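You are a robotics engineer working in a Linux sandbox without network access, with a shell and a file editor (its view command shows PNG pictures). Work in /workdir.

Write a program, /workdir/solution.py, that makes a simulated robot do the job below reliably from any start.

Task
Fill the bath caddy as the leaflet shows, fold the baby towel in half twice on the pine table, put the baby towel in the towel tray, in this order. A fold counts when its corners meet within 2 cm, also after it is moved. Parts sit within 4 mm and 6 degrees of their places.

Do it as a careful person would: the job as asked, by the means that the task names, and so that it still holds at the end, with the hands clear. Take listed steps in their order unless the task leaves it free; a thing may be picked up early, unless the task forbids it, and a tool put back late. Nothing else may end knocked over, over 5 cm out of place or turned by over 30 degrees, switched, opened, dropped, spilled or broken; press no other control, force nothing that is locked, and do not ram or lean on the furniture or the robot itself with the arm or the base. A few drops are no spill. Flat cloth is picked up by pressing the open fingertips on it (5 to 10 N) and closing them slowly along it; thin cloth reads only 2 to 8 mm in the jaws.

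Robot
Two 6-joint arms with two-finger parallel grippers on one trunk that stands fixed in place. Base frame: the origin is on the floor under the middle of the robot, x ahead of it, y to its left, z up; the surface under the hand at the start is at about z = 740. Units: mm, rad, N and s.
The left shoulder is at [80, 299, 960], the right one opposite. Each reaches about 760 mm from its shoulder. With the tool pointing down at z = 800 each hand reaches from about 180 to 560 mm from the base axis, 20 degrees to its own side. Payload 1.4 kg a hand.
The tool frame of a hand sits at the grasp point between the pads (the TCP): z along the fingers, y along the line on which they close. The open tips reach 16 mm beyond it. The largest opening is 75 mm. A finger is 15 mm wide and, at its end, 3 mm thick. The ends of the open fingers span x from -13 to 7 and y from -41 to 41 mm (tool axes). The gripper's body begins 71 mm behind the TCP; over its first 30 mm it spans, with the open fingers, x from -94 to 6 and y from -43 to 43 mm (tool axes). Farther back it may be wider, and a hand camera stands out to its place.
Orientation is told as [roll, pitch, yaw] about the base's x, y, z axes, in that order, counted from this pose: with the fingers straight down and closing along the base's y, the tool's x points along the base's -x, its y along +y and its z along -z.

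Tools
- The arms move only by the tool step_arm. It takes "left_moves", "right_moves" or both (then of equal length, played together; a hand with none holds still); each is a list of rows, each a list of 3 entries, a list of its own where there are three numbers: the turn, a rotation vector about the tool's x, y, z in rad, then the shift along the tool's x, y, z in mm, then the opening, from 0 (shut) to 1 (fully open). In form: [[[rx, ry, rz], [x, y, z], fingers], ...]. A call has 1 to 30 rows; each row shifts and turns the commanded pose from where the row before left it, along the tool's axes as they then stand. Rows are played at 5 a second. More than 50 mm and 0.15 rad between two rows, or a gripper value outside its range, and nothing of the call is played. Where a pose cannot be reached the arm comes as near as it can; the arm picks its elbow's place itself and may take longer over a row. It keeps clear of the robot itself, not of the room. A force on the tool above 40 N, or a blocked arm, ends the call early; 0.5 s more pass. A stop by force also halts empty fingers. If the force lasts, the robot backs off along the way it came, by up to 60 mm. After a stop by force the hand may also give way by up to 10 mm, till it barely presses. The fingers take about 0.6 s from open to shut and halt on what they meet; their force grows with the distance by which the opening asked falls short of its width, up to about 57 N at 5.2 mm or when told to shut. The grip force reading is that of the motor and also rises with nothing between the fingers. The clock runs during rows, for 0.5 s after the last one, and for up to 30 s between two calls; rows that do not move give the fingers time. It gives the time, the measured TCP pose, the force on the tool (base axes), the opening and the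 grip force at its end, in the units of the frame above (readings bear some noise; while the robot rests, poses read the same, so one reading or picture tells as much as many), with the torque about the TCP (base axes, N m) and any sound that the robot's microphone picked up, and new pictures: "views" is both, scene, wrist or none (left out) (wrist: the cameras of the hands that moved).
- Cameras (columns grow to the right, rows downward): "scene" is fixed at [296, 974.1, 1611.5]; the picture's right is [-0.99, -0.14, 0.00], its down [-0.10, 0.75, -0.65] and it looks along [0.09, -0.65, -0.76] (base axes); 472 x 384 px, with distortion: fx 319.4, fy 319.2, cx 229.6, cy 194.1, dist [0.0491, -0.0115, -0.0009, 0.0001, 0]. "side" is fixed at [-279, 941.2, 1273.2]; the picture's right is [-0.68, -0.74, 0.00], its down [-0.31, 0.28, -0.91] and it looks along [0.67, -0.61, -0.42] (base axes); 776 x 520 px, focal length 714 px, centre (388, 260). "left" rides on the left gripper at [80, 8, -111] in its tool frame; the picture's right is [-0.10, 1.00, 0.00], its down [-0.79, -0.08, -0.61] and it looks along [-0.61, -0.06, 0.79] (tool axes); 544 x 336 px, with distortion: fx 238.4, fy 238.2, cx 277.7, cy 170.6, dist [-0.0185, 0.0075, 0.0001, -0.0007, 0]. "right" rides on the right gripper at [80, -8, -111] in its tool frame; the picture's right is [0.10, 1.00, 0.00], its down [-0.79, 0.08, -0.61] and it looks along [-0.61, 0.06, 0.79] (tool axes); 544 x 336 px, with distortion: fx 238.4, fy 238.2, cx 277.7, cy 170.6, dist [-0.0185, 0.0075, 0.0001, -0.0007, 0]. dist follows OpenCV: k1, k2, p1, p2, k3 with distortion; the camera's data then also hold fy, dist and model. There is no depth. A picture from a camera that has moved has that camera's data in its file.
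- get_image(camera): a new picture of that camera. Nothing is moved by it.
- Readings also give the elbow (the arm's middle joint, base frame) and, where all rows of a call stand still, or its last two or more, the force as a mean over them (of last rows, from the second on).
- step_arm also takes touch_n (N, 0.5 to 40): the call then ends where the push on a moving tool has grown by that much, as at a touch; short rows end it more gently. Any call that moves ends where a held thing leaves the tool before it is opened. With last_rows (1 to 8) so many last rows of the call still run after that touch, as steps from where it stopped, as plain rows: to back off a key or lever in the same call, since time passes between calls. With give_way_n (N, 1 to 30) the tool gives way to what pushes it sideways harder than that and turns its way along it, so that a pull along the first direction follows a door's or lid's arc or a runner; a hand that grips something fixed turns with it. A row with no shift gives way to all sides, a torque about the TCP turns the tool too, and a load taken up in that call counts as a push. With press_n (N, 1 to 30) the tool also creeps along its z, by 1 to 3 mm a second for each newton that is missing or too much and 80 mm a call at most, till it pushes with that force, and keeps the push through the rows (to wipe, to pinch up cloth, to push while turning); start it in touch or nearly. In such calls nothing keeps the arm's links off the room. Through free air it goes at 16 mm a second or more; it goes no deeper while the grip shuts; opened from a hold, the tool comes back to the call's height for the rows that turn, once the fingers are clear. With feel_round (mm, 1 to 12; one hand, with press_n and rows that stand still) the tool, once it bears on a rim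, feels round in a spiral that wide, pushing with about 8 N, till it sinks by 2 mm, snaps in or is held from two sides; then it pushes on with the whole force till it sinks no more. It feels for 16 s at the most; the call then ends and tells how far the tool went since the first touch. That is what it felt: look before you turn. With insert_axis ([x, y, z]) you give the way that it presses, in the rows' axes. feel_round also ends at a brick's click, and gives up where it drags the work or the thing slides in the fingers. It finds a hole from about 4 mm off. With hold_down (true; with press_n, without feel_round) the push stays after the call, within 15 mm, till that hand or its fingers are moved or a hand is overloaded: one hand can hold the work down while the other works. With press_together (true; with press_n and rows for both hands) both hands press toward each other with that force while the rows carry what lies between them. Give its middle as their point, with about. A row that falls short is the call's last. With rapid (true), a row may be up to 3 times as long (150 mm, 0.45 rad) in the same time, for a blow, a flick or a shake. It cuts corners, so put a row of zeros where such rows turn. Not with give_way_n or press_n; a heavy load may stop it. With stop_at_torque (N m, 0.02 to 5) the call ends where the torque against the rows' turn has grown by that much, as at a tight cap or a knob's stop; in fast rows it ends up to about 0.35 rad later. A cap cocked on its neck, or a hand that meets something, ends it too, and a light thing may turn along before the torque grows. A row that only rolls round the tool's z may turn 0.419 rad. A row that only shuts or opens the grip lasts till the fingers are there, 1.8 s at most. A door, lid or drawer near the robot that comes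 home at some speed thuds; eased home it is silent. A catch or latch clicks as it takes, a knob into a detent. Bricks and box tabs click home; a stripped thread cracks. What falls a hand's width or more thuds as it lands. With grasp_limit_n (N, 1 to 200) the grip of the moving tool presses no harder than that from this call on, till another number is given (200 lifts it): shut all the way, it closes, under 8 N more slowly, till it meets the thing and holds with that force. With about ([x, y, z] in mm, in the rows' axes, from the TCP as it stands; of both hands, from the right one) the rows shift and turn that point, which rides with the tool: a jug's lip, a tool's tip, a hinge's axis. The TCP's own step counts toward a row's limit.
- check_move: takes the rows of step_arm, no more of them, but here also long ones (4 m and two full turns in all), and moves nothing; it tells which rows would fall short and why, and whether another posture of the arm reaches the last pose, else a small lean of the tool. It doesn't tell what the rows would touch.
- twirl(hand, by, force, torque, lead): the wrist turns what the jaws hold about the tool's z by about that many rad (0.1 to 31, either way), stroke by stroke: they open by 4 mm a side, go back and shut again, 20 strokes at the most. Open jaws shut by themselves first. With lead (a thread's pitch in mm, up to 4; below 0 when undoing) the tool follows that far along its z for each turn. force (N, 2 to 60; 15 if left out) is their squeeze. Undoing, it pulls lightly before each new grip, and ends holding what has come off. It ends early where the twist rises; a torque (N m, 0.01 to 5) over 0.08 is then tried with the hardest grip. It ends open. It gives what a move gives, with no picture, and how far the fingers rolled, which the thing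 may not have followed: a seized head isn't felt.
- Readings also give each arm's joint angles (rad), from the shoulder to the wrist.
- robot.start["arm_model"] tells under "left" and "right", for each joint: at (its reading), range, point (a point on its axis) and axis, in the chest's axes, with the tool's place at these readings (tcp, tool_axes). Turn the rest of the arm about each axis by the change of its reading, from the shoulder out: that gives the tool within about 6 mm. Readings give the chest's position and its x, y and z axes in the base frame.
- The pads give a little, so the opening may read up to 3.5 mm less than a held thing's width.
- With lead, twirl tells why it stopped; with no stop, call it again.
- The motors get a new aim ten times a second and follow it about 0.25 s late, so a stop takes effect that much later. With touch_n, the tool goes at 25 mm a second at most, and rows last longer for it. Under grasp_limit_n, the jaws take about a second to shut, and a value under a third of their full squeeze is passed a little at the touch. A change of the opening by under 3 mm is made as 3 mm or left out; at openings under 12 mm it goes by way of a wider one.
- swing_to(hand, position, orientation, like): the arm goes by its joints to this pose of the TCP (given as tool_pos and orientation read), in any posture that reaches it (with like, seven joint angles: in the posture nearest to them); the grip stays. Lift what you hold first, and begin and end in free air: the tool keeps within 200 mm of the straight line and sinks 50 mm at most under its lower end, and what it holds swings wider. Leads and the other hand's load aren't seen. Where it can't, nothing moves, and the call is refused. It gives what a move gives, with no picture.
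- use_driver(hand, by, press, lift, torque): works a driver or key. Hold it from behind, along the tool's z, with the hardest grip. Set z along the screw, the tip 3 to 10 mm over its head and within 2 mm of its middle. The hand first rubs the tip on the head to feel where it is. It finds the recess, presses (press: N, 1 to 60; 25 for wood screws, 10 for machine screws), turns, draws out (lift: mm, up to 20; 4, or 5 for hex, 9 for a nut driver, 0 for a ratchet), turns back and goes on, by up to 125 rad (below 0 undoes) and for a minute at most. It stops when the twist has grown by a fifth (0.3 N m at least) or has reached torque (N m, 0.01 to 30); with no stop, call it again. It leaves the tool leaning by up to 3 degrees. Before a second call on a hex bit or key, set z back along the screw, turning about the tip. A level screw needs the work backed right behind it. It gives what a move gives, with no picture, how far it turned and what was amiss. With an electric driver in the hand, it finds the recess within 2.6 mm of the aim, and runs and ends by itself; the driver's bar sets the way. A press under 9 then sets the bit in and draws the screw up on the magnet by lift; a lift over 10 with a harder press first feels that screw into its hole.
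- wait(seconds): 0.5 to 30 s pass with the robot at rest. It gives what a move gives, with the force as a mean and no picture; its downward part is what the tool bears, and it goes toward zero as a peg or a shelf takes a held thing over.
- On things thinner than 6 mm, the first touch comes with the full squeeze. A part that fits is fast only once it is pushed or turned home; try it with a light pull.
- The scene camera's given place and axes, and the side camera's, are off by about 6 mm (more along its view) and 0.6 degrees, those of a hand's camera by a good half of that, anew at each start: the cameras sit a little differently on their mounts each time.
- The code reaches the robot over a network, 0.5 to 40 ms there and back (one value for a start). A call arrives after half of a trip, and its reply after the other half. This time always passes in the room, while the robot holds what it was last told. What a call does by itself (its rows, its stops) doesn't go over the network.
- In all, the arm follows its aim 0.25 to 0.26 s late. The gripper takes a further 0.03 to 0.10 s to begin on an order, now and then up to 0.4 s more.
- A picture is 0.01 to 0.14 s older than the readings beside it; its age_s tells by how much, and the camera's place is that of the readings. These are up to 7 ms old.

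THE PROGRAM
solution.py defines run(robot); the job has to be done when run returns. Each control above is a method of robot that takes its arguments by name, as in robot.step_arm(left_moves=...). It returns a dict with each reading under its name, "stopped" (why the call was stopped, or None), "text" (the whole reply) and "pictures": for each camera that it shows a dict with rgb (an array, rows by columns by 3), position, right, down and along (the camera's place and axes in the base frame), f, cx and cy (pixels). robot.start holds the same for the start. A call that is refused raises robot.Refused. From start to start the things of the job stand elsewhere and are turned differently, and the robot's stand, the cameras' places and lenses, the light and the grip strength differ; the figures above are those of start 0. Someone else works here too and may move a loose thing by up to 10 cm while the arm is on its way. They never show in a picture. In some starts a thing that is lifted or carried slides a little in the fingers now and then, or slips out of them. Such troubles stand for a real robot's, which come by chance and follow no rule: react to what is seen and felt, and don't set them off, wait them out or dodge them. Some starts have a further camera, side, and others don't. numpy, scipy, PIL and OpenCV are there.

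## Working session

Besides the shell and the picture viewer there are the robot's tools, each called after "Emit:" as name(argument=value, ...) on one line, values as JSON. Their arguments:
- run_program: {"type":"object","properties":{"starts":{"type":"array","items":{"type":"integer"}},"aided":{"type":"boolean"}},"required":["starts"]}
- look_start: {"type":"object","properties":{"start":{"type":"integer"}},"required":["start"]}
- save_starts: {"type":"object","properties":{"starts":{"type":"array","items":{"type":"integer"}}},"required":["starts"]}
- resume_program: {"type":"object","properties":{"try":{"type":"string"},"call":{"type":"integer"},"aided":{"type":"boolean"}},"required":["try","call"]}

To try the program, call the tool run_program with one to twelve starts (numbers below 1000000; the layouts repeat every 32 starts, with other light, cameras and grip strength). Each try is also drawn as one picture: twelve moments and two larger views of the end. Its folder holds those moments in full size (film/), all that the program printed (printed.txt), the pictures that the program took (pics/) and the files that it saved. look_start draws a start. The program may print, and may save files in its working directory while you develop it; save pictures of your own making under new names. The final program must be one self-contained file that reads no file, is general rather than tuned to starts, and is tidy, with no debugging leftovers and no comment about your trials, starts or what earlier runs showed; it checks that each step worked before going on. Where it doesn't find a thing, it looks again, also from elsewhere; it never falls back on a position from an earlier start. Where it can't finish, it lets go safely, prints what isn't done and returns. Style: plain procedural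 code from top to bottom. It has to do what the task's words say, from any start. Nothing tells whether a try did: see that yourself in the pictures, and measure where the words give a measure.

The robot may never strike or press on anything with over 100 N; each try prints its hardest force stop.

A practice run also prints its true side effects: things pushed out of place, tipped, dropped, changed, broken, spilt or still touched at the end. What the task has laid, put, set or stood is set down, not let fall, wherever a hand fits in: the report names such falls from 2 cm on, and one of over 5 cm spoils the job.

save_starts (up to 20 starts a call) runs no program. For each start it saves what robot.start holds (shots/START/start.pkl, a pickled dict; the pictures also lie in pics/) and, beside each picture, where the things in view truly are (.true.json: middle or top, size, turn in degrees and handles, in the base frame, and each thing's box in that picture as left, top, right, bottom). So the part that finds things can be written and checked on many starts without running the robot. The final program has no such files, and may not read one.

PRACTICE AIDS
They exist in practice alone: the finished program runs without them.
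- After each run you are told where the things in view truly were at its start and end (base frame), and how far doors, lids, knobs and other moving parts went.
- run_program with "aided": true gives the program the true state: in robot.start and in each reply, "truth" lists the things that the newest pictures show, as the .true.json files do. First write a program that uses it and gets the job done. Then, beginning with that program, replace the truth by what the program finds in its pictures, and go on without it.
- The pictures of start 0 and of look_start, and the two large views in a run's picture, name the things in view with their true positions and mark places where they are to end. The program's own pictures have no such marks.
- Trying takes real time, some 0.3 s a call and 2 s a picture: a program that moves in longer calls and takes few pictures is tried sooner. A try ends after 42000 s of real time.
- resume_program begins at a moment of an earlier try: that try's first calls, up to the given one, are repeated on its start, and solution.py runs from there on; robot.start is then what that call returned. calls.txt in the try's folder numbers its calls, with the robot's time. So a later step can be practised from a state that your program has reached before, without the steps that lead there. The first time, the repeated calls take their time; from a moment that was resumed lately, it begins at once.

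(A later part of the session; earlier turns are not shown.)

```bash
cd /workdir; cat src/p0_head.py src/p1_arm.py src/p1b_solids.py
```

```text
"""Fill the bath caddy, fold the baby towel twice and lay it in the towel tray.

Both arms are first calibrated on the caddy with their hand cameras. After that every
thing is measured in a picture just before it is gripped, in the hand, and in its place.
Units are mm and rad, in the base frame.
"""
from itertools import product
from types import SimpleNamespace as Record

import cv2
import numpy as np
from scipy.optimize import least_squares
from scipy.spatial.transform import Rotation

TABLE = 740.0
UP = np.array([0.0, 0.0, 1.0])


class Trouble(Exception):
    """A step did not work out; the text says why."""


# ---------------------------------------------------------------- kinematics

DOWNWARD = np.diag([-1.0, 1.0, -1.0])
WRIST_TO_TCP = np.array([44.0, 0.0, 166.3])
FOREARM = np.hypot(60.0, 245.0)
JOINT_LOW = np.array([-1.9, -1.535, 0.035, -1.535, -1.535, -2.059])
JOINT_HIGH = np.array([1.9, 2.059, 3.054, 1.535, 1.535, 2.059])


def rot_x(a):
    c, s = np.cos(a), np.sin(a)
    return np.array([[1, 0, 0], [0, c, -s], [0, s, c]])


def rot_y(a):
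    c, s = np.cos(a), np.sin(a)
    return np.array([[c, 0, s], [0, 1, 0], [-s, 0, c]])


def rot_z(a):
    c, s = np.cos(a), np.sin(a)
    return np.array([[c, -s, 0], [s, c, 0], [0, 0, 1]])


def rot(vector):
    return cv2.Rodrigues(np.array(vector, float))[0]


def rot_vector(R):
    return Rotation.from_matrix(R).as_rotvec()


def unit(vector):
    return vector / np.linalg.norm(vector)


def wrap(a, period=2 * np.pi):
    return (a + period / 2) % period - period / 2


def yaw_of(R):
    return np.arctan2(R[1, 0], R[0, 0])


def compose(a, b):
    return a[0] + a[1] @ b[0], a[1] @ b[1]


def invert(pose):
    return -pose[1].T @ pose[0], pose[1].T


def placed(points, pose):
    return points @ pose[1].T + pose[0]


def tool_axes(yaw, lean=0.0):
    """Fingers closing level, across the direction yaw, with their tips leaning toward it."""
    return rot_z(yaw) @ rot_y(-lean) @ DOWNWARD


def shoulder(arm):
    return np.array([60.0, 300.0 * arm.side, 960.0]) + arm.shift


def as_drawn(arm):
    """The arm without its calibration, as its readings have it."""
    return Record(side=arm.side, shift=np.zeros(3), tilt=np.eye(3))


def heading(arm, point):
    return np.arctan2(point[1] - 300.0 * arm.side, point[0] - 60.0)


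def chain(arm, q):
    """The tool's pose, and a point on and the direction of each joint's axis."""
    base = arm.tilt @ rot_z(q[0])
    upper = base @ rot_y(q[1])
    fore = upper @ rot_y(q[2])
    hand = fore @ rot_y(q[3])
    R = hand @ rot_x(q[4]) @ rot_z(q[5])
    points = shoulder(arm) + np.cumsum(
        [np.zeros(3), base[:, 0] * 20, upper[:, 2] * 264, fore @ [-60, 0, 245], hand[:, 2] * 74, np.zeros(3)], 0)
    axes = np.array([base[:, 2], base[:, 1], base[:, 1], base[:, 1], hand[:, 0], R[:, 2]])
    return points[5] + R @ WRIST_TO_TCP, R, points, axes


def forward(arm, q):
    return chain(arm, q)[:2]


def inverse(arm, p, R):
    """Joint angles for a tool pose, or None beyond the arm's length."""
    w = (p - R @ WRIST_TO_TCP - shoulder(arm)) @ arm.tilt
    turn = np.arctan2(w[1], w[0])
    M = rot_z(-turn) @ arm.tilt.T @ R
    pitch = np.arctan2(M[0, 2], M[2, 2]) % (2 * np.pi)
    N = rot_y(-pitch) @ M
    u, v = np.hypot(w[0], w[1]) - 20 - 74 * np.sin(pitch), w[2] - 74 * np.cos(pitch)
    c = (u * u + v * v - 264 ** 2 - FOREARM ** 2) / (2 * 264 * FOREARM)
    if abs(c) > 1:
        return None
    bend = np.arccos(c)
    q1 = np.arctan2(u, v) - np.arctan2(FOREARM * np.sin(bend), 264 + FOREARM * np.cos(bend))
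    q2 = bend + np.arctan2(60, 245)
    return np.array([turn, q1, q2, pitch - q1 - q2, np.arctan2(-N[1, 2], N[2, 2]), np.arctan2(-N[0, 1], N[0, 0])])


def motors_for(arm, p, R):
    """Motor angles that bring the calibrated tool to a pose, or None."""
    q = inverse(arm, np.asarray(p, float), R)
    return None if q is None else q - arm.offsets


def slack(q):
    """How far a posture is from the ends of the joints and from the stretched elbow."""
    if q is None:
        return -1.0
    return min((q - JOINT_LOW).min(), (JOINT_HIGH - q).min(), (q[2] - 0.42) / 2)


def elbow_bend(arm, q):
    """The elbow's angle, less what a forward shift of the shoulder takes of it. Under about 1, the tool strays from its readings."""
    return 0.24 + np.arccos(min(np.cos(q[2] - 0.24) + max(arm.shift[0], 0) / 129, 1))


def reaches(arm, p, R, margin=0.04):
    return slack(motors_for(arm, p, R)) > margin


# -------------------------------------------------------------------- motion
# A joint sticks until its command leads it by a certain angle. That lead is added
# to the commands, and trimmed from the readings wherever the arm stops in free air.

GEAR_PLAY = np.array([0.35, 0.06, 0.025, 0.06, 0.1, 0.12])
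PLAY_ENDS = np.array([0.008, 0.04, 0.03, 0.03, 0.03, 0.03])
RUN_IN = np.array([[0.006, 0.008, 0.012, 0.012, 0.008, 0.01], [0.006, 0.026, 0.012, 0.012, 0.008, 0.01]])
ROW_UNITS = np.repeat([np.radians(0.01), 0.1], 3)


def read_pose(reply, hand):
    R = Rotation.from_euler("xyz", reply[hand + "_orientation"]).as_matrix() @ DOWNWARD
    return np.array(reply[hand + "_tool_pos"], float), R


def take_readings(arm, reply):
    q = inverse(as_drawn(arm), *read_pose(reply, arm.hand))
    arm.q = arm.q if q is None else q
    arm.width = reply[arm.hand + "_gripper_width"]


def new_arm(robot, hand):
    arm = Record(robot=robot, hand=hand, side=1 if hand == "left" else -1, grip=1.0, q=None,
                 offsets=np.zeros(6), shift=np.zeros(3), tilt=np.eye(3), trim=np.zeros((2, 6)), remainder=np.zeros(6))
    take_readings(arm, robot.start)
    arm.command = arm.q.copy()
    p, R = read_pose(robot.start, hand)
    view = view_of(robot.start["pictures"][hand])
    arm.mount = arm.given_mount = (R.T @ (view.p - p), R.T @ view.R)
    return arm


def gear_angles(arm):
    """The motor angles less the play that the motors' pull takes up."""
    return arm.q - GEAR_PLAY * np.clip(arm.command - arm.q, -PLAY_ENDS, PLAY_ENDS)


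def tool_pose(arm):
    return forward(arm, gear_angles(arm) + arm.offsets)


def leads(arm, q):
    """The leads at which the joints begin to turn backward (row 0) and forward (row 1)."""
    reach = np.linalg.norm((chain(arm, q)[2][4] - shoulder(arm))[:2])
    band = np.array([6.5, 6 + 0.048 * reach, 16.5, 18, 16, 13]) * 1e-3
    middle = np.array([0, -4, 0, -1, 0, 0]) * 1e-3
    return np.array([middle - band, middle + band]) + arm.trim


def row_between(arm, a, b, grip):
    """The row from one joint command to another; what its rounding loses is carried over."""
    (pa, Ra), (pb, Rb) = forward(arm, a), forward(arm, b)
    wanted = np.r_[rot_vector(Ra.T @ Rb), Ra.T @ (pb - pa)] + arm.remainder
    row = np.round(wanted / ROW_UNITS) * ROW_UNITS
    arm.remainder = wanted - row
    return [row[:3].tolist(), row[3:].tolist(), float(grip)]


def row_size(arm, a, b):
    """The way between two joint commands, as a share of the longest row."""
    (pa, Ra), (pb, Rb) = forward(arm, a), forward(arm, b)
    return max(np.linalg.norm(pb - pa) / 45, np.linalg.norm(rot_vector(Ra.T @ Rb)) / 0.135)


def regain_command(arm, reply):
    """Where the arm stopped or fell short, the command is unknown: set it to the pose that the arm has."""
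    arm.command, arm.remainder = arm.q.copy(), np.zeros(6)
    try:
        take_readings(arm, arm.robot.swing_to(hand=arm.hand, position=reply[arm.hand + "_tool_pos"], like=reply[arm.hand + "_joint angles"],
                                              orientation=reply[arm.hand + "_orientation"]))
    except arm.robot.Refused:
        pass


def play(tracks, **options):
    """Send joint commands. A track is (arm, commands, openings); all are equally long."""
    arms = [track[0] for track in tracks]
    rows, sent = [], [[arm.command for arm in arms]]
    for k in range(len(tracks[0][1])):
        starts, goals = sent[-1], [np.clip(track[1][k], JOINT_LOW + 0.002, JOINT_HIGH - 0.002) for track in tracks]
        parts = 1
        while any(row_size(arm, a + (b - a) * n / parts, a + (b - a) * (n + 1) / parts) > 1
                  for arm, a, b in zip(arms, starts, goals) for n in range(parts)):
            parts += 1
        for n in range(parts):
            sent.append([a + (b - a) * (n + 1) / parts for a, b in zip(starts, goals)])
            rows.append([row_between(arm, a, b, track[2][k]) for arm, a, b, track in zip(arms, sent[-2], sent[-1], tracks)])
    for first in range(0, len(rows), 30):
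        last = min(first + 30, len(rows))
        moves = {arm.hand + "_moves": [row[i] for row in rows[first:last]] for i, arm in enumerate(arms)}
        try:
            reply = arms[0].robot.step_arm(**moves, **options)
        except arms[0].robot.Refused as refusal:
            raise Trouble("a move was refused: %s" % refusal)
        for i, arm in enumerate(arms):
            take_readings(arm, reply)
            arm.command, arm.grip = sent[last][i], rows[last - 1][i][2]
        if reply["stopped"]:
            for arm in arms:
                regain_command(arm, reply)
            raise Trouble(str(reply["stopped"]))
    return reply


def with_leads(arm, postures):
    """Commands that make the joints follow a list of postures, and each joint's last run in one direction."""
    lead, at, run, commands = arm.command - arm.q, arm.q.copy(), np.zeros(6), []
    for q in postures:
        step = np.where(np.abs(q - at) > 0.0012, q - at, 0)
        backward, onward = leads(arm, q)
        lead = np.where(step > 0, onward, np.where(step < 0, backward, lead))
        run = np.where(run * step < 0, step, run + step)
        at = at + step
        commands.append(at + lead)
    return commands, run


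def follow(*tracks, rest=1, learn=0.15, settle=0, **options):
    """Run (arm, postures) tracks together and come to rest; learn is 0 where the tool may touch something.
    Settling rows hardly move, and even out the scatter of the last step."""
    plans = [(arm, *with_leads(arm, postures)) for arm, postures in tracks]
    ends = [0.0005 * (k % 2) for k in range(1, settle + 1)] + [0] * rest
    reply = play([(arm, commands + [commands[-1] + end * np.sign(run) for end in ends], [arm.grip] * (len(commands) + len(ends)))
                  for arm, commands, run in plans], **options)
    for (arm, postures), (_, _, run) in zip(tracks, plans):
        for j in np.flatnonzero(np.abs(run) > 0.003):
            arm.trim[int(run[j] > 0), j] += learn * np.clip(postures[-1][j] - arm.q[j], -0.02, 0.02)
        arm.trim = arm.trim.clip(-0.03, 0.03)
        if learn and np.abs(postures[-1] - arm.q).max() > 0.05:
            regain_command(arm, reply)
            arm.trim[:] = 0
    return reply


def line(arm, start, end, step, about=np.zeros(3), count=None):
    """Postures on the straight way between two tool poses; about is the tool's point that goes straight."""
    (pa, Ra), (pb, Rb) = start, end
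    a, b = pa + Ra @ about, np.asarray(pb, float) + Rb @ about
    turn = rot_vector(Ra.T @ Rb)
    count = count or int(max(np.linalg.norm(b - a) / step, np.linalg.norm(turn) / (step * 0.004))) + 1
    postures = []
    for k in range(1, count + 1):
        R = Ra @ rot(turn * k / count)
        postures.append(motors_for(arm, a + (b - a) * k / count - R @ about, R))
    if min(slack(q) for q in postures) < -0.03:
        raise Trouble("a pose is out of reach")
    return postures


def run_in(arm, p, R, back, rows=4):
    """Postures that come to a pose from p + back so that every joint ends turning one known way."""
    goal, start = motors_for(arm, p, R), motors_for(arm, p + back, R)
    if goal is None or start is None:
        raise Trouble("a pose is out of reach")
    way = np.where(goal - start < -0.002, -1, 1)
    span = way * np.maximum(np.abs(goal - start), np.where(way > 0, RUN_IN[1], RUN_IN[0]))
    return [goal - span * k / rows for k in (rows, *range(rows, -1, -1))]


def move(arm, p, R, back=None, within=2.0, tries=4, step=30.0, about=np.zeros(3)):
    """Go straight to a pose. With back, arrive from that offset, again and again till the tool's
    point about is within so many mm. Gives the error left."""
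    p = np.asarray(p, float)
    if back is None:
        follow((arm, line(arm, tool_pose(arm), (p, R), step, about)))
    for attempt in range(0 if back is None else tries):
        way = line(arm, tool_pose(arm), (p + back, R), step, about)[:-1]
        follow((arm, way + run_in(arm, p, R, back)), learn=0.6 / (1 + 0.4 * attempt), settle=4)
        error = miss(arm, p, R, about)
        if np.linalg.norm(error - 0.6 * back * (error @ back) / (back @ back)) < within:
            break
        if attempt and np.linalg.norm(error) > 9:
            raise Trouble("the hand did not get to its goal")
    return miss(arm, p, R, about)


def miss(arm, p, R, about=np.zeros(3)):
    """The way from where the tool's point about is to where a pose puts it."""
    at, axes = tool_pose(arm)
    return p - at + (R - axes) @ about


def sink(arm, p, R, about, depth):
    """From a pose that was reached from above, go on down step by step till the tool bears on something.
    Gives the way from that pose to where the tool's point about met it, or to the end."""
    before = motors_for(arm, p, R)
    lead, ways = arm.command - before, [-miss(arm, p, R, about)]
    drops = np.unique(np.minimum(np.cumsum([0, 3, 3, 3, 3] + [4] * 20), depth))
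    for k in range(1, len(drops)):
        q = line(arm, (p, R), (p - drops[k] * UP, R), 0, count=1)[0]
        play([(arm, [q + lead + end * np.sign(q - before) for end in (0, 0.0005, 0, 0)], [arm.grip] * 4)])
        ways.append(-miss(arm, p, R, about))
        if k > 2 and ways[k - 2][2] - ways[k][2] < 0.45 * (drops[k] - drops[k - 2]):
            return np.r_[ways[k - 1][:2], ways[k][2]]
        before = q
    return ways[-1]


def joint_line(start, goal, step=0.09):
    count = int(np.abs(goal - start).max() / step) + 1
    return [start + (goal - start) * (k + 1) / count for k in range(count)]


def swing(arm, goal):
    """Go by the joints to a posture."""
    follow((arm, joint_line(arm.q, goal)), rest=3, learn=0.15)


def set_fingers(arm, opening, rows=1, **options):
    """Go to an opening in mm, evenly over so many rows."""
    grips = np.linspace(min(arm.grip, max(arm.width, opening) / 75), opening / 75, rows + 1)[1:].clip(0, 1)
    return play([(arm, [arm.command] * (rows + 1), [*grips, grips[-1]])], **options)


# -------------------------------------------------------------------- solids
# A solid is a rounded box: the x and y of its middle, its half length and width,
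# its corner radius, its foot and its top.

def gather(bodies):
    """The solids of (pose, solids) pairs as arrays."""
    rows = [(p + R @ [x, y, (foot + top) / 2], R, (length, width, (top - foot) / 2), radius)
            for (p, R), solids in bodies for x, y, length, width, radius, foot, top in solids]
    return Record(**dict(zip(("middles", "axes", "halves", "radii"), map(np.array, zip(*rows)))))


def clearance(spheres, solids):
    """The least gap between any sphere and any solid."""
    over = np.abs((spheres[None, :, :3] - solids.middles[:, None]) @ solids.axes) - solids.halves[:, None]
    x, y, z = over[..., 0] + solids.radii[:, None], over[..., 1] + solids.radii[:, None], over[..., 2]
    side = np.hypot(x.clip(0), y.clip(0)) + np.minimum(np.maximum(x, y), 0) - solids.radii[:, None]
    return (np.hypot(side.clip(0), z.clip(0)) + np.minimum(np.maximum(side, z), 0) - spheres[:, 3]).min()


def screened(eye, points, solids):
    """Which points a solid hides from an eye."""
    if solids is None:
        return np.zeros(len(points), bool)
    start, way = (eye - solids.middles)[:, None] @ solids.axes, (points - eye) @ solids.axes + 1e-9
    a, b = (-solids.halves[:, None] - start) / way, (solids.halves[:, None] - start) / way
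    enter, leave = np.minimum(a, b).max(2), np.maximum(a, b).min(2)
    return ((enter < leave) & (enter < 1) & (enter > 0)).any(0)
```

```bash
cd /workdir; cat src/p7_towel.py
```

```text
# ---------------------------------------------------------- seeing the towel
# An edge's frame lies at its middle, with x into the cloth.

TOWEL_LENGTH, TOWEL_WIDTH = 338.0, 260.0
TOWEL_SHAPES = [(345, 260), (175, 266), (178, 138)]
TRAY_PARTS = [(block(228, 188, (0, 18, 4), (28, 18, 0)), "sky")]
TRAY_SOLID = (0, 0, 114, 94, 18, 0, 28)


def with_tray(world):
    return gather(bodies(world) + [(world.tray, [TRAY_SOLID])])


def patch_box(views, colour, height):
    """The frame and the size of the least rectangle round the largest patch of a colour on a level, or None."""
    centre = np.array([450.0, -50.0])
    charts = [from_above(view, colour_map(view, colour), centre, (800, 1200), TABLE + height, 2.0) for view in views]
    share = sum(chart * seen for chart, seen in charts) / (sum(seen for _, seen in charts) + 0.01)
    rims = cv2.findContours(cv2.morphologyEx(np.uint8(share > 0.4), cv2.MORPH_OPEN, np.ones((3, 3))), cv2.RETR_EXTERNAL, cv2.CHAIN_APPROX_NONE)[0]
    rims = [rim for rim in rims if cv2.contourArea(rim) > 2000]
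    if not rims:
        return None
    rim = max(rims, key=cv2.contourArea)
    R = rot_z(wrap(np.radians(cv2.minAreaRect(rim)[2]), np.pi / 2))
    points = (centre + 2 * rim[:, 0] - np.array(share.shape[::-1]) + 1) @ R[:2, :2]
    return (R @ np.r_[(points.min(0) + points.max(0)) / 2, TABLE], R), np.ptp(points, axis=0) + 2


def edge_of(frame, size, quarter, height):
    """An edge of a rectangle and its half length: the near, right, far or left one for quarter 0 to 3."""
    R = frame[1] @ rot_z(quarter * np.pi / 2)
    return (frame[0] - R[:, 0] * size[quarter % 2] / 2 + height * UP, R), size[1 - quarter % 2] / 2


def cloth_ends(view, spots, outward, search, screens):
    """How far out from each spot the picture shows the cloth to end, and where it shows that plainly."""
    offsets = np.arange(-search - 6, search + 6.01, 0.5)
    points = spots[:, None] + offsets[:, None] * outward
    pixels = project(view, points).reshape(*points.shape[:2], 2)
    seen = in_sight(view, pixels) & ~screened(view.p, points.reshape(-1, 3), screens).reshape(points.shape[:2])
    cloth, unseen = np.cumsum(sample(colour_map(view, "purple"), pixels), 1), np.cumsum(~seen, 1)
    drop = (2 * cloth[:, 12:-12] - cloth[:, :-24] - cloth[:, 24:]) / 12 * (unseen[:, 24:] == unseen[:, :-24])
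    return offsets[12 + drop.argmax(1)], drop.max(1) > 0.6


def see_edge(views, edge, half, screens, search=35):
    """An edge of the towel and its half length, as pictures show it and the two edges beside it; None if they don't."""
    for reach in (search, 12):
        lines = [(np.array([[0, y, 0] for y in np.linspace(15 - half, half - 15, 24)]), np.array([-1, 0, 0]))]
        lines += [(np.array([[x, side * half, 0] for x in range(15, 100, 7)]), np.array([0, side, 0])) for side in (1, -1)]
        rows = []
        for (spots, outward), view in product(lines, views):
            found, plain = cloth_ends(view, placed(spots, edge), edge[1] @ outward, reach, screens)
            rows += [[*outward[:2], abs(outward[1]), np.cross(spot, outward)[2] * 1e-3, gap] for spot, gap in zip(spots[plain], found[plain])]
        rows = np.reshape(rows, (-1, 5))
        if (rows[:, 2] == 0).sum() < 6 or (rows[:, 2] == 1).sum() < 4:
            return None
        step = robust_step(rows[:, :4], -rows[:, 4], reach / 6, np.diag(1 / np.square([40, 40, 5, 100])), np.zeros(4))[0]
        edge, half = compose(edge, (np.r_[step[:2], 0], rot_z(step[3] * 1e-3))), half + step[2]
    return edge, half


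def corner_offset(view, edge, side, screens):
    """How far the corner on one side of a long edge lies from where that edge has it, by one picture alone."""
    lines = [([[0, side * y, 0] for y in range(55, 121, 5)], [-1, 0, 0]), ([[x, side * TOWEL_WIDTH / 2, 0] for x in range(7, 50, 3)], [0, side, 0])]
    ends = [(edge[1] @ outward, *cloth_ends(view, placed(np.array(spots, float), edge), edge[1] @ outward, 14, screens)) for spots, outward in lines]
    return sum((outward * np.median(found[plain]) for outward, found, plain in ends if plain.sum() > 3), np.zeros(3))


def hover_at(arm, world, point):
    """Go to high above a point, with the camera on the table ahead."""
    lean = np.interp(np.linalg.norm(point[:2] - shoulder(arm)[:2]), [260, 390, 450, 510], [-0.08, 0.14, 0.28, 0.48])
    R = rot_z(heading(arm, point)) @ rot_y(-lean) @ tool_axes(-heading(arm, point))
    follow((arm, travel(arm, world, lifted(arm, (np.r_[point[:2], TABLE], R), 250))), rest=2)


def view_table(arm, world, place):
    hover_at(arm, world, np.array(place, float))
    return look(arm)


def see_towel(world):
    """The towel's outline in pictures from both hands, and how often that shows it to be folded (None: crumpled)."""
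    views = []
    for places in ([(250, 270), (250, -160)], [(390, 200), (390, -90)], [(300, 420), (330, -330)]):
        views += [view_table(arm, world, place) for arm, place in zip(world.arms, places)]
        box = patch_box(views, "purple", 8)
        if box and len(views) > 2:
            folds = [k for k, shape in enumerate(TOWEL_SHAPES) if np.abs(box[1] - shape).max() < 28]
            return Record(views=views, frame=box[0], size=box[1], folds=folds[0] if folds else None)
    raise Trouble("the towel was not found")


def towel_edge(world, towel, quarter):
    height = (3, 7, 14)[towel.folds]
    found = see_edge(towel.views, *edge_of(*patch_box(towel.views, "purple", height), quarter, height), with_tray(world))
    if found is None:
        raise Trouble("the towel's edge was not seen")
    return found


def tray_in(view, world):
    """Find the tray in a picture, where it was or where its colour is. Its frame has x along its long sides."""
    guesses = [world.tray] if world.tray else []
    box = patch_box([view], "sky", 28)
    if box and np.abs(np.sort(box[1])[::-1] - np.multiply(TRAY_SOLID[2:4], 2)).max() < 20:
        (p, R), size = box
        guesses.append((p, rot_z(wrap(yaw_of(R) + (size[0] < size[1]) * np.pi / 2, np.pi))))
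    fits = [fit_outline([view], TRAY_PARTS, pose, freedom(pose, [10, 10, 3], [10, 10, 60]), None, (12, 8, 5, 3, 2, 2)) for pose in guesses]
    (p, R), share, count = max(fits, key=lambda fit: fit[1] * fit[2], default=((None, None), 0, 0))
    if share < 0.55 or count < 60:
        return None
    world.tray = levelled((np.r_[p[:2], TABLE], R))
    return world.tray


def see_tray(arm, world):
    for place in [(330, -250), (400, -330), (400, -150), (270, -400), (480, -280)]:
        tray = tray_in(view_table(arm, world, place), world)
        if tray:
            return tray
    raise Trouble("the towel tray was not found")


# --------------------------------------------------------- handling the towel
# An edge is taken between one finger on the cloth and one on the table beside it.
# The hand is placed by a point of its own, most often the pinch between the tips.

PINCH = np.array([1.0, 0.0, 12.0])
TILTS = np.arange(-0.7, 0.71, 0.05)


def cloth_pose(arm, solids, point, inward, scoop, aside, opening=None):
    """The tool's pose for a pinch at a point, with the jaws closing along inward, and how awkward it is. The tips tilt
    to the left by aside, and inward as nearly by scoop as reach and solids allow. With an opening, the inner tip
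    is over the point and the lower one on the table."""
    across = np.cross(UP, inward)
    sense = np.sign(across[0] if abs(across[0]) > 0.7 else -arm.side * across[1])
    upright = rot(aside * inward) @ tool_axes(np.arctan2(sense * across[1], sense * across[0]))
    best = Record(cost=np.inf, pose=None)
    for dislike, ahead in sorted((16 * (ahead - scoop) ** 2, ahead) for ahead in ([scoop] if opening else TILTS)):
        if dislike > best.cost:
            break
        R = rot(-ahead * across) @ upright
        p = point - R @ PINCH
        if opening:
            tips = [R @ [1, side * (opening / 2 + 1.5), 16] for side in (-sense, sense)]
            p = np.r_[(point - tips[0])[:2], TABLE + 1 - min(tips[0][2], tips[1][2])]
        q = motors_for(arm, p, R)
        if slack(q) > 0.06:
            body = arm_spheres(arm, q, hand_spheres(opening) if opening else PALM)
            gap = min(clearance(body, solids), lowest(body[-len(PALM) - 3:]) - TABLE - 15)
            cost = dislike + (max(1.05 - elbow_bend(arm, q), 0) / 0.3) ** 2 + max(2 - gap, 0) ** 2
            best = Record(cost=cost, pose=(p, R)) if cost < best.cost else best
    return best


def beside(world, arm, pose):
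    """The solids in the way of one arm while the other holds a pose, if any."""
    spheres = [] if pose is None else arm_spheres(arm, motors_for(arm, *pose), PALM) + [0, 0, 0, 40]
    return gather(bodies(world) + [((np.array([x, y, z]), np.eye(3)), [(0, 0, r, r, r, -r, r)]) for x, y, z, r in spheres])


def glide(arms, paths, step=18.0, **options):
    """Take each arm's pinch straight through the poses of its path, all arms in step."""
    ways, postures = [[tool_pose(arm), *path] for arm, path in zip(arms, paths)], [[] for _ in arms]
    for k in range(1, len(ways[0])):
        count = max(len(line(arm, way[k - 1], way[k], step, PINCH)) for arm, way in zip(arms, ways))
        for arm, way, run in zip(arms, ways, postures):
            run += line(arm, way[k - 1], way[k], step, PINCH, count)
    reply = follow(*zip(arms, postures), **options)
    if max(np.abs(run[-1] - arm.q).max() for arm, run in zip(arms, postures)) > 0.15:
        for arm in arms:
            regain_command(arm, reply)
        raise Trouble("the arms fell short of their goal")


def set_jaws(arms, opening):
    """Go to an opening at once. A halt because the cloth moves in the jaws does no harm."""
    for _ in range(2):
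        try:
            return play([(arm, [arm.command] * 2, [opening / 75] * 2) for arm in arms], grasp_limit_n=200)
        except Trouble as trouble:
            print("While working the jaws: %s" % trouble)


def hover_over(arms, world, poses, opening):
    """Bring the open hands over poses; two hands come from the sides."""
    for arm, (p, R) in list(zip(arms, poses))[::-1]:
        arm.grip = opening / 75
        wide = lifted(arm, (p + [10, 50 * arm.side, 0], R), 140) if len(arms) > 1 else lifted(arm, (p, R), 70)
        follow((arm, travel(arm, world, wide)), rest=2)
    if len(arms) > 1:
        glide(arms, [[lifted(arm, pose, height) for height in (130, 70)] for arm, pose in zip(arms, poses)], step=25, rest=2)


def press_on(arms, poses, depth, inside=np.zeros(3)):
    """From above, press the fingertips on the cloth. Gives the poses that the hands then strive for.
    Close to the tray they come down further inside, and make room by going outward."""
    stops = [(inside, 45), (inside, 19), (0, 19), (0, 10)] if inside.any() else [(0, 10)]
    glide(arms, [[lifted(arm, (p + aside, R), height) for aside, height in stops] for arm, (p, R) in zip(arms, poses)], step=10, learn=0.6)
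    pressed = [(p - depth * (UP + 0.3 * rot_z(heading(arm, p))[:, 0]), R) for arm, (p, R) in zip(arms, poses)]
    try:
        glide(arms, [[pose] for pose in pressed], step=6, learn=0)
    except Trouble as trouble:
        print("While pressing on the towel: %s" % trouble)
        pressed = [((p + pose[0]) / 2, R) for (p, R), pose in zip(pressed, poses)]
        glide(arms, [[pose] for pose in pressed], step=6, learn=0)
    if any(miss(arm, *pose, PINCH)[2] < -12 for arm, pose in zip(arms, poses)):
        raise Trouble("a finger came down on something")
    return pressed


def shut_from_outside(arm, pose, way, opening):
    """Shut the jaws while the hand goes a way inward, so that the inner finger doesn't drag the top layer."""
    commands = with_leads(arm, line(arm, pose, (pose[0] + way, pose[1]), 1, count=4))[0]
    grips = [width / 75 * (width > 12) for width in np.linspace(opening, 0, 5)[1:]]
    try:
        play([(arm, commands + commands[-1:], grips + [0])], grasp_limit_n=200)
    except Trouble as trouble:
        print("While working the jaws: %s" % trouble)
        set_jaws([arm], 0)


def release(arms, opening):
    """Let the cloth go and rise from it."""
    set_jaws(arms, opening)
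    for height, step in ((30, 10), (50, 25)):
        glide(arms, [[lifted(arm, tool_pose(arm), height)] for arm in arms], step=step, learn=0)


def hand_poses(world, hold, frame, knot):
    """The poses of the holding hands at a knot (x, y, height, scoop) of a frame whose x points into the cloth
    as it lay, and their cost. At height 0 the open fingers stand on the cloth."""
    (x, y, height, scoop), poses, cost = knot, [], 0
    for arm, aside, offset in zip(hold.arms, hold.asides, hold.offsets):
        point = np.r_[(placed(np.array([x, y + arm.side * (hold.taut if height else hold.apart) / 2, 0]), frame) + offset)[:2], TABLE + height]
        way = cloth_pose(arm, beside(world, hold.arms[0], poses[0] if poses else None), point, frame[1][:, 0], scoop, aside,
                         None if height else hold.opening)
        poses, cost = poses + [way.pose], cost + way.cost
    return poses, cost


def reachable_poses(world, hold, frame, knot):
    poses, cost = hand_poses(world, hold, frame, knot)
    if np.isinf(cost):
        raise Trouble("the towel is out of reach")
    return poses


def plan_hold(world, arms, grip, stops):
    """A grip with its arms, its cost, and for each arm the sideways tilt that best suits all stops (frame, knot).
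    That tilt stays the same till the release, or the hand would twist the cloth."""
    hold = Record(**vars(grip), arms=arms, asides=[], offsets=[np.zeros(3)] * len(arms), cost=np.inf)
    for count, arm in enumerate(arms):
        chosen, hold.cost = hold.asides[:count], np.inf
        for dislike, aside in sorted((grip.upright * (aside + arm.side * grip.splay) ** 2, aside) for aside in TILTS):
            if dislike < hold.cost:
                trial = Record(**{**vars(hold), "asides": chosen + [aside]})
                cost = dislike + sum(hand_poses(world, trial, *stop)[1] for stop in stops)
                hold.cost, hold.asides = min((hold.cost, hold.asides), (cost, trial.asides))
        if np.isinf(hold.cost):
            break
    return hold


def stand_back(world, busy):
    for arm in world.arms:
        if all(arm is not other for other in busy):
            hover_at(arm, world, shoulder(arm) + [190, 60 * arm.side, 0])


def take_edge(world, hold, found):
    """Look at an edge of the towel from close by and grip it. Gives its frame."""
    if np.isinf(hold.cost):
        raise Trouble("the towel is out of reach")
    stand_back(world, hold.arms)
    hover_over(hold.arms, world, reachable_poses(world, hold, found[0], hold.start), hold.opening)
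    views = [look(arm) for arm in hold.arms]
    close = see_edge(views, *found, with_tray(world), 20)
    if close is None or np.linalg.norm(close[0][0] - found[0][0]) > 15:
        raise Trouble("the towel is not where it was")
    if hold.apart:
        hold.offsets = [corner_offset(view, close[0], arm.side, with_tray(world)) for arm, view in zip(hold.arms, views)]
    else:
        tray_in(views[0], world)
    poses, inward = reachable_poses(world, hold, close[0], hold.start), close[0][1][:, 0]
    fingers = finger_spheres(hold.opening)
    gap = clearance(np.c_[placed(fingers[:, :3], poses[-1]), fingers[:, 3]], gather([(world.tray, [TRAY_SOLID])]))
    pressed = press_on(hold.arms, poses, hold.depth, np.clip(8 - gap, 0, 24) * inward)
    if hold.advance:
        shut_from_outside(hold.arms[0], pressed[0], hold.advance * inward, hold.opening)
    else:
        set_jaws(hold.arms, 0)
    if any(not hold.least < arm.width < hold.least + 9 for arm in hold.arms):
        raise Trouble("the towel's edge was not caught")
    return close[0]


def carry(world, hold, frame, knots):
    """Take the held edge through knots of a frame. Gives the level way by which it stays behind the last one."""
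    paths = list(zip(*(reachable_poses(world, hold, frame, knot) for knot in knots)))
    glide(hold.arms, paths, learn=0)
    if any(arm.width < 0.6 * hold.least for arm in hold.arms):
        raise Trouble("the towel slipped out of the fingers")
    return np.mean([miss(arm, *path[-1], PINCH) for arm, path in zip(hold.arms, paths)], 0) * [1, 1, 0]


# ---------------------------------------------------------- folding the towel
# The first fold leaves the top layer a little to the left, because the second
# fold takes more cloth from its outer layer than from its inner one.

SINGLE = Record(opening=36.0, start=(24, 0, 0, 0.1), depth=9.0, advance=0, least=1.2, upright=12, splay=0.15, apart=237.0, taut=253.0)
DOUBLE = Record(opening=44.0, start=(33, 0, 0, 0.25), depth=9.0, advance=17, least=3.0, upright=50, splay=0, apart=0, taut=0)
FOURFOLD = Record(opening=56.0, start=(38, 0, 0, 0.3), depth=9.0, advance=20, least=6.0, upright=20, splay=0, apart=0, taut=0)
STAGGER = 10.0
HEM = 27.0
SHORTFALL = 7.0
SQUARED = -51.0
CLEAR_OF_TRUNK = 230.0


def slide_out(world, towel, distance):
    """Press the open fingertips on the flat towel's far end and draw it away from the robot."""
    frame = compose(towel.frame, (np.array([towel.size[0] / 2 - 75, 18, 0]), rot_z(np.pi / 2)))
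    ends = [(frame, (0, 0, 0, 0)), ((frame[0] + [distance, 0, 0], frame[1]), (0, 0, 0, 0))]
    flat = Record(**{**vars(SINGLE), "apart": 0.0, "splay": 0.0})
    hold = min((plan_hold(world, [arm], flat, ends) for arm in world.arms), key=lambda hold: hold.cost)
    if np.isinf(hold.cost):
        raise Trouble("the towel is out of reach")
    start, end = (reachable_poses(world, hold, *stop) for stop in ends)
    stand_back(world, hold.arms)
    hover_over(hold.arms, world, start, hold.opening)
    press_on(hold.arms, start, 6)
    glide(hold.arms, [[(end[0][0] - 6 * UP, end[0][1])]], step=8, learn=0)
    release(hold.arms, hold.opening)


def room_for(frame, solids, xs, y):
    """The least gap between the solids and a line on the table, along a frame's x."""
    return clearance(np.c_[placed(np.array([[x, y, 5] for x in xs], float), frame), np.zeros(len(xs))], solids)


def free_place(world, nearest):
    """A frame for the first fold's line, close to the nearest one possible, with room for the cloth and for a finger at its right."""
    solids = with_tray(world)
    rims = [(range(-20, 180, 10), 130 + STAGGER, 14), (range(-20, 180, 10), -130, 10), (range(65, 110, 10), -130, 36)]

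    def crowding(shift):
        frame = compose(nearest, (np.r_[shift, 0], np.eye(3)))
        lacks = [max(wanted - room_for(frame, solids, xs, y), 0) for xs, y, wanted in rims]
        return np.square(lacks) @ [1, 1, 0.4] + np.square(shift) @ [0.02, 0.01]
    return compose(nearest, (np.r_[min(product(range(0, 71, 10), range(-60, 61, 3)), key=crowding), 0], np.eye(3)))


def turned_back(frame):
    return frame[0], frame[1] @ rot_z(np.pi)


def fold_away(world, towel):
    """The first fold: both hands take the near edge, draw the towel flat and lay that edge on the far one."""
    found = towel_edge(world, towel, 0)
    p, R = found[0]
    slant = SINGLE.apart / 2 * abs(R[1, 0])
    if p[0] - slant < CLEAR_OF_TRUNK:
        return slide_out(world, towel, CLEAR_OF_TRUNK + 25 - p[0] + slant)
    fold = free_place(world, (np.r_[(p + (np.clip(p[0] - 15, 270, 310) + slant - p[0]) * R[:, 0])[:2], TABLE], R))
    far = compose(fold, (np.array([TOWEL_LENGTH / 2, 0, 3]), np.eye(3)))
    draw = [(max(CLEAR_OF_TRUNK + slant - fold[0][0], -65), 0, 25, 0), (-65, 0, 166, 0)]
    lay = [(x, STAGGER, height, 0) for x, height in ((-169, 158), (-72, 88), (-HEM - 3, 43))]
    hold = plan_hold(world, world.arms, SINGLE, [(found[0], SINGLE.start), (fold, draw[0]), (fold, draw[1]), (far, lay[-1])])
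    edge = take_edge(world, hold, found)
    held = np.mean([placed(placed(PINCH, tool_pose(arm)), invert(edge))[0] for arm in hold.arms])
    carry(world, hold, edge, [(held, 0, 20, 0.05)])
    carry(world, hold, fold, draw)
    seen = see_edge([look(arm) for arm in hold.arms], turned_back(far), TOWEL_WIDTH / 2, with_tray(world), 45)
    far = turned_back(seen[0]) if seen else far
    behind = carry(world, hold, far, lay[:2])
    hold.offsets = [behind + corner_offset(look(arm), turned_back(far), -arm.side, with_tray(world)) for arm in hold.arms]
    carry(world, hold, far, lay[2:])
    release(hold.arms, 52)


def fold_aside(world, towel):
    """The second fold: one hand takes the middle of the right edge and lays it on the left one.
    The hand has to stay upright for that, so the right one may first draw the towel its way."""
    edge, half = found = towel_edge(world, towel, 1)
    solids, ways = with_tray(world), []
    room = room_for((edge[0], edge[1] @ rot_z(np.pi / 2)), solids, range(-30, 31, 10), 0)
    grip = Record(**{**vars(DOUBLE), "start": (33, 0, 0, np.interp(room, [25, 36], [0.05, 0.25]))})
    for arm, draw in [(world.arms[0], 0)] + [(world.arms[1], draw) for draw in range(0, 151, 30)]:
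        left = compose(edge, (np.array([TOWEL_WIDTH + STAGGER - draw, 0, 0]), np.eye(3)))
        if draw and room_for((left[0], left[1] @ rot_z(np.pi / 2)), solids, range(-90, 91, 10), TOWEL_WIDTH / 2 + 6) < 38:
            break
        hold = plan_hold(world, [arm], grip, [(edge, grip.start), (left, (-HEM - 5, 0, 52, -0.15))])
        ways.append((hold.cost + (draw / 150) ** 2, hold, draw, left))
    _, hold, draw, left = min(ways, key=lambda way: way[0])
    carry(world, hold, take_edge(world, hold, found), [(10, 0, 12, 0.25), (96 - draw - min(draw, 40), 0, 105, 0), (125 - draw, 0, 118, 0)])
    longer = 0
    for search, x, height in ((45, -60, 90), (14, -HEM, 52)):
        seen = see_edge([look(hold.arms[0])], turned_back(left), half, solids, search)
        left, longer = (turned_back(seen[0]), np.clip(seen[1] - half, -6, 6)) if seen else (left, longer)
        scoop = reachable_poses(world, hold, left, (-HEM, 0, 52, -0.15))[0][1][:, 2] @ left[1][:, 0]
        hold.offsets = [carry(world, hold, left, [(x - 5 + 20 * scoop, -longer - SHORTFALL, height, -0.15)])]
    release(hold.arms, 52)


def put_in_tray(world, towel):
    """Take the folded towel by its back and draw it over the rim into the tray."""
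    arm, across = world.arms[1], (np.zeros(3), rot_z(np.pi / 2))
    tray, found = compose(see_tray(arm, world), across), towel_edge(world, towel, 1)
    way = [(150, 0, 70, 0.3), (100, 0, 80, 0.3), (40, 0, 76, 0.3), (-25, 0, 52, 0.3), (-62, 0, 24, 0.2)]
    hold = plan_hold(world, [arm], FOURFOLD, [(found[0], FOURFOLD.start), (tray, way[0]), (tray, way[-1])])
    carry(world, hold, take_edge(world, hold, found), [(-15, 0, 22, 0.3)])
    carry(world, hold, tray, way[:2])
    seen = tray_in(look(arm), world)
    carry(world, hold, compose(seen, across) if seen else tray, way[2:])
    release([arm], arm.width + 22)


def see_in_tray(arm, world):
    """From above, how far to the left of the tray's middle the towel's back lies; None if the towel isn't in there."""
    arm.grip = 0.0
    view = view_table(arm, world, (world.tray[0] - 65 * rot_z(heading(arm, world.tray[0]))[:, 0])[:2])
    tray, box = tray_in(view, world), patch_box([view], "purple", 22)
    if tray is None or box is None or np.abs(placed(box[0][0], invert(tray))[:2] / [40, 45]).max() > 1:
        return None
    y = placed(box[0][0], invert(tray))[1] - 66
    found, plain = cloth_ends(view, placed(np.array([[x, y, 18] for x in range(-10, 61, 5)]), tray), -tray[1][:, 1], 25, None)
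    return y - (np.median(found[plain]) if plain.any() else 0)


def stroke_top(arm, world, back, height):
    """The top layer falls behind on its way over the rim. Stroke it forward, with the layers under it against the tray's wall."""
    frame = compose(world.tray, (np.zeros(3), rot_z(np.pi / 2)))
    knots = [(x, -25, height, 0) for x in (back + 9, SQUARED + 28)]
    hold = plan_hold(world, [arm], FOURFOLD, [(frame, knot) for knot in knots])
    first, last = (reachable_poses(world, hold, frame, knot)[0] for knot in knots)
    hover_over([arm], world, [first], 0)
    glide([arm], [[lifted(arm, first, 16)]], step=10, learn=0.6)
    glide([arm], [[first]], step=4, learn=0)
    glide([arm], [[last]], step=5, learn=0)
    release([arm], 0)


def square_up(arm, world):
    """Tell whether the towel lies in the tray, and bring its layers together there."""
    for height in (24, 21, 18):
        back = see_in_tray(arm, world)
        if back is None or back > SQUARED:
            return back is not None
        stroke_top(arm, world, back, height)
    return see_in_tray(arm, world) is not None


def let_towel_go(world):
    """After a mishap, lower whatever is still held of the towel, let go and get clear."""
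    low = [arm for arm in world.arms if tool_pose(arm)[0][2] < OVER_ALL + 60]
    holding = [arm for arm in low if holds(arm)]
    try:
        if holding:
            glide(holding, [[(np.r_[p[:2], min(p[2], TABLE + 55)], R)] for p, R in map(tool_pose, holding)], learn=0)
    except Trouble as trouble:
        print("While lowering the towel: %s" % trouble)
    try:
        if low:
            release(low, 44)
    except Trouble as trouble:
        print("While getting clear: %s" % trouble)


def fold_and_put_away(world):
    """Look how far the towel has got and do the next step, till it lies folded in the tray."""
    see_tray(world.arms[1], world)
    for attempt in range(9):
        towel = see_towel(world)
        if towel.folds is None:
            raise Trouble("the towel lies crumpled")
        world.folds = towel.folds
        try:
            if np.linalg.norm(towel.frame[0] - world.tray[0]) > 50:
                (fold_away, fold_aside, put_in_tray)[towel.folds](world, towel)
            if towel.folds == 2 and square_up(world.arms[1], world):
                return
        except Trouble as trouble:
            print("While handling the towel: %s" % trouble)
            let_towel_go(world)
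    raise Trouble("the towel could not be brought any further")
```

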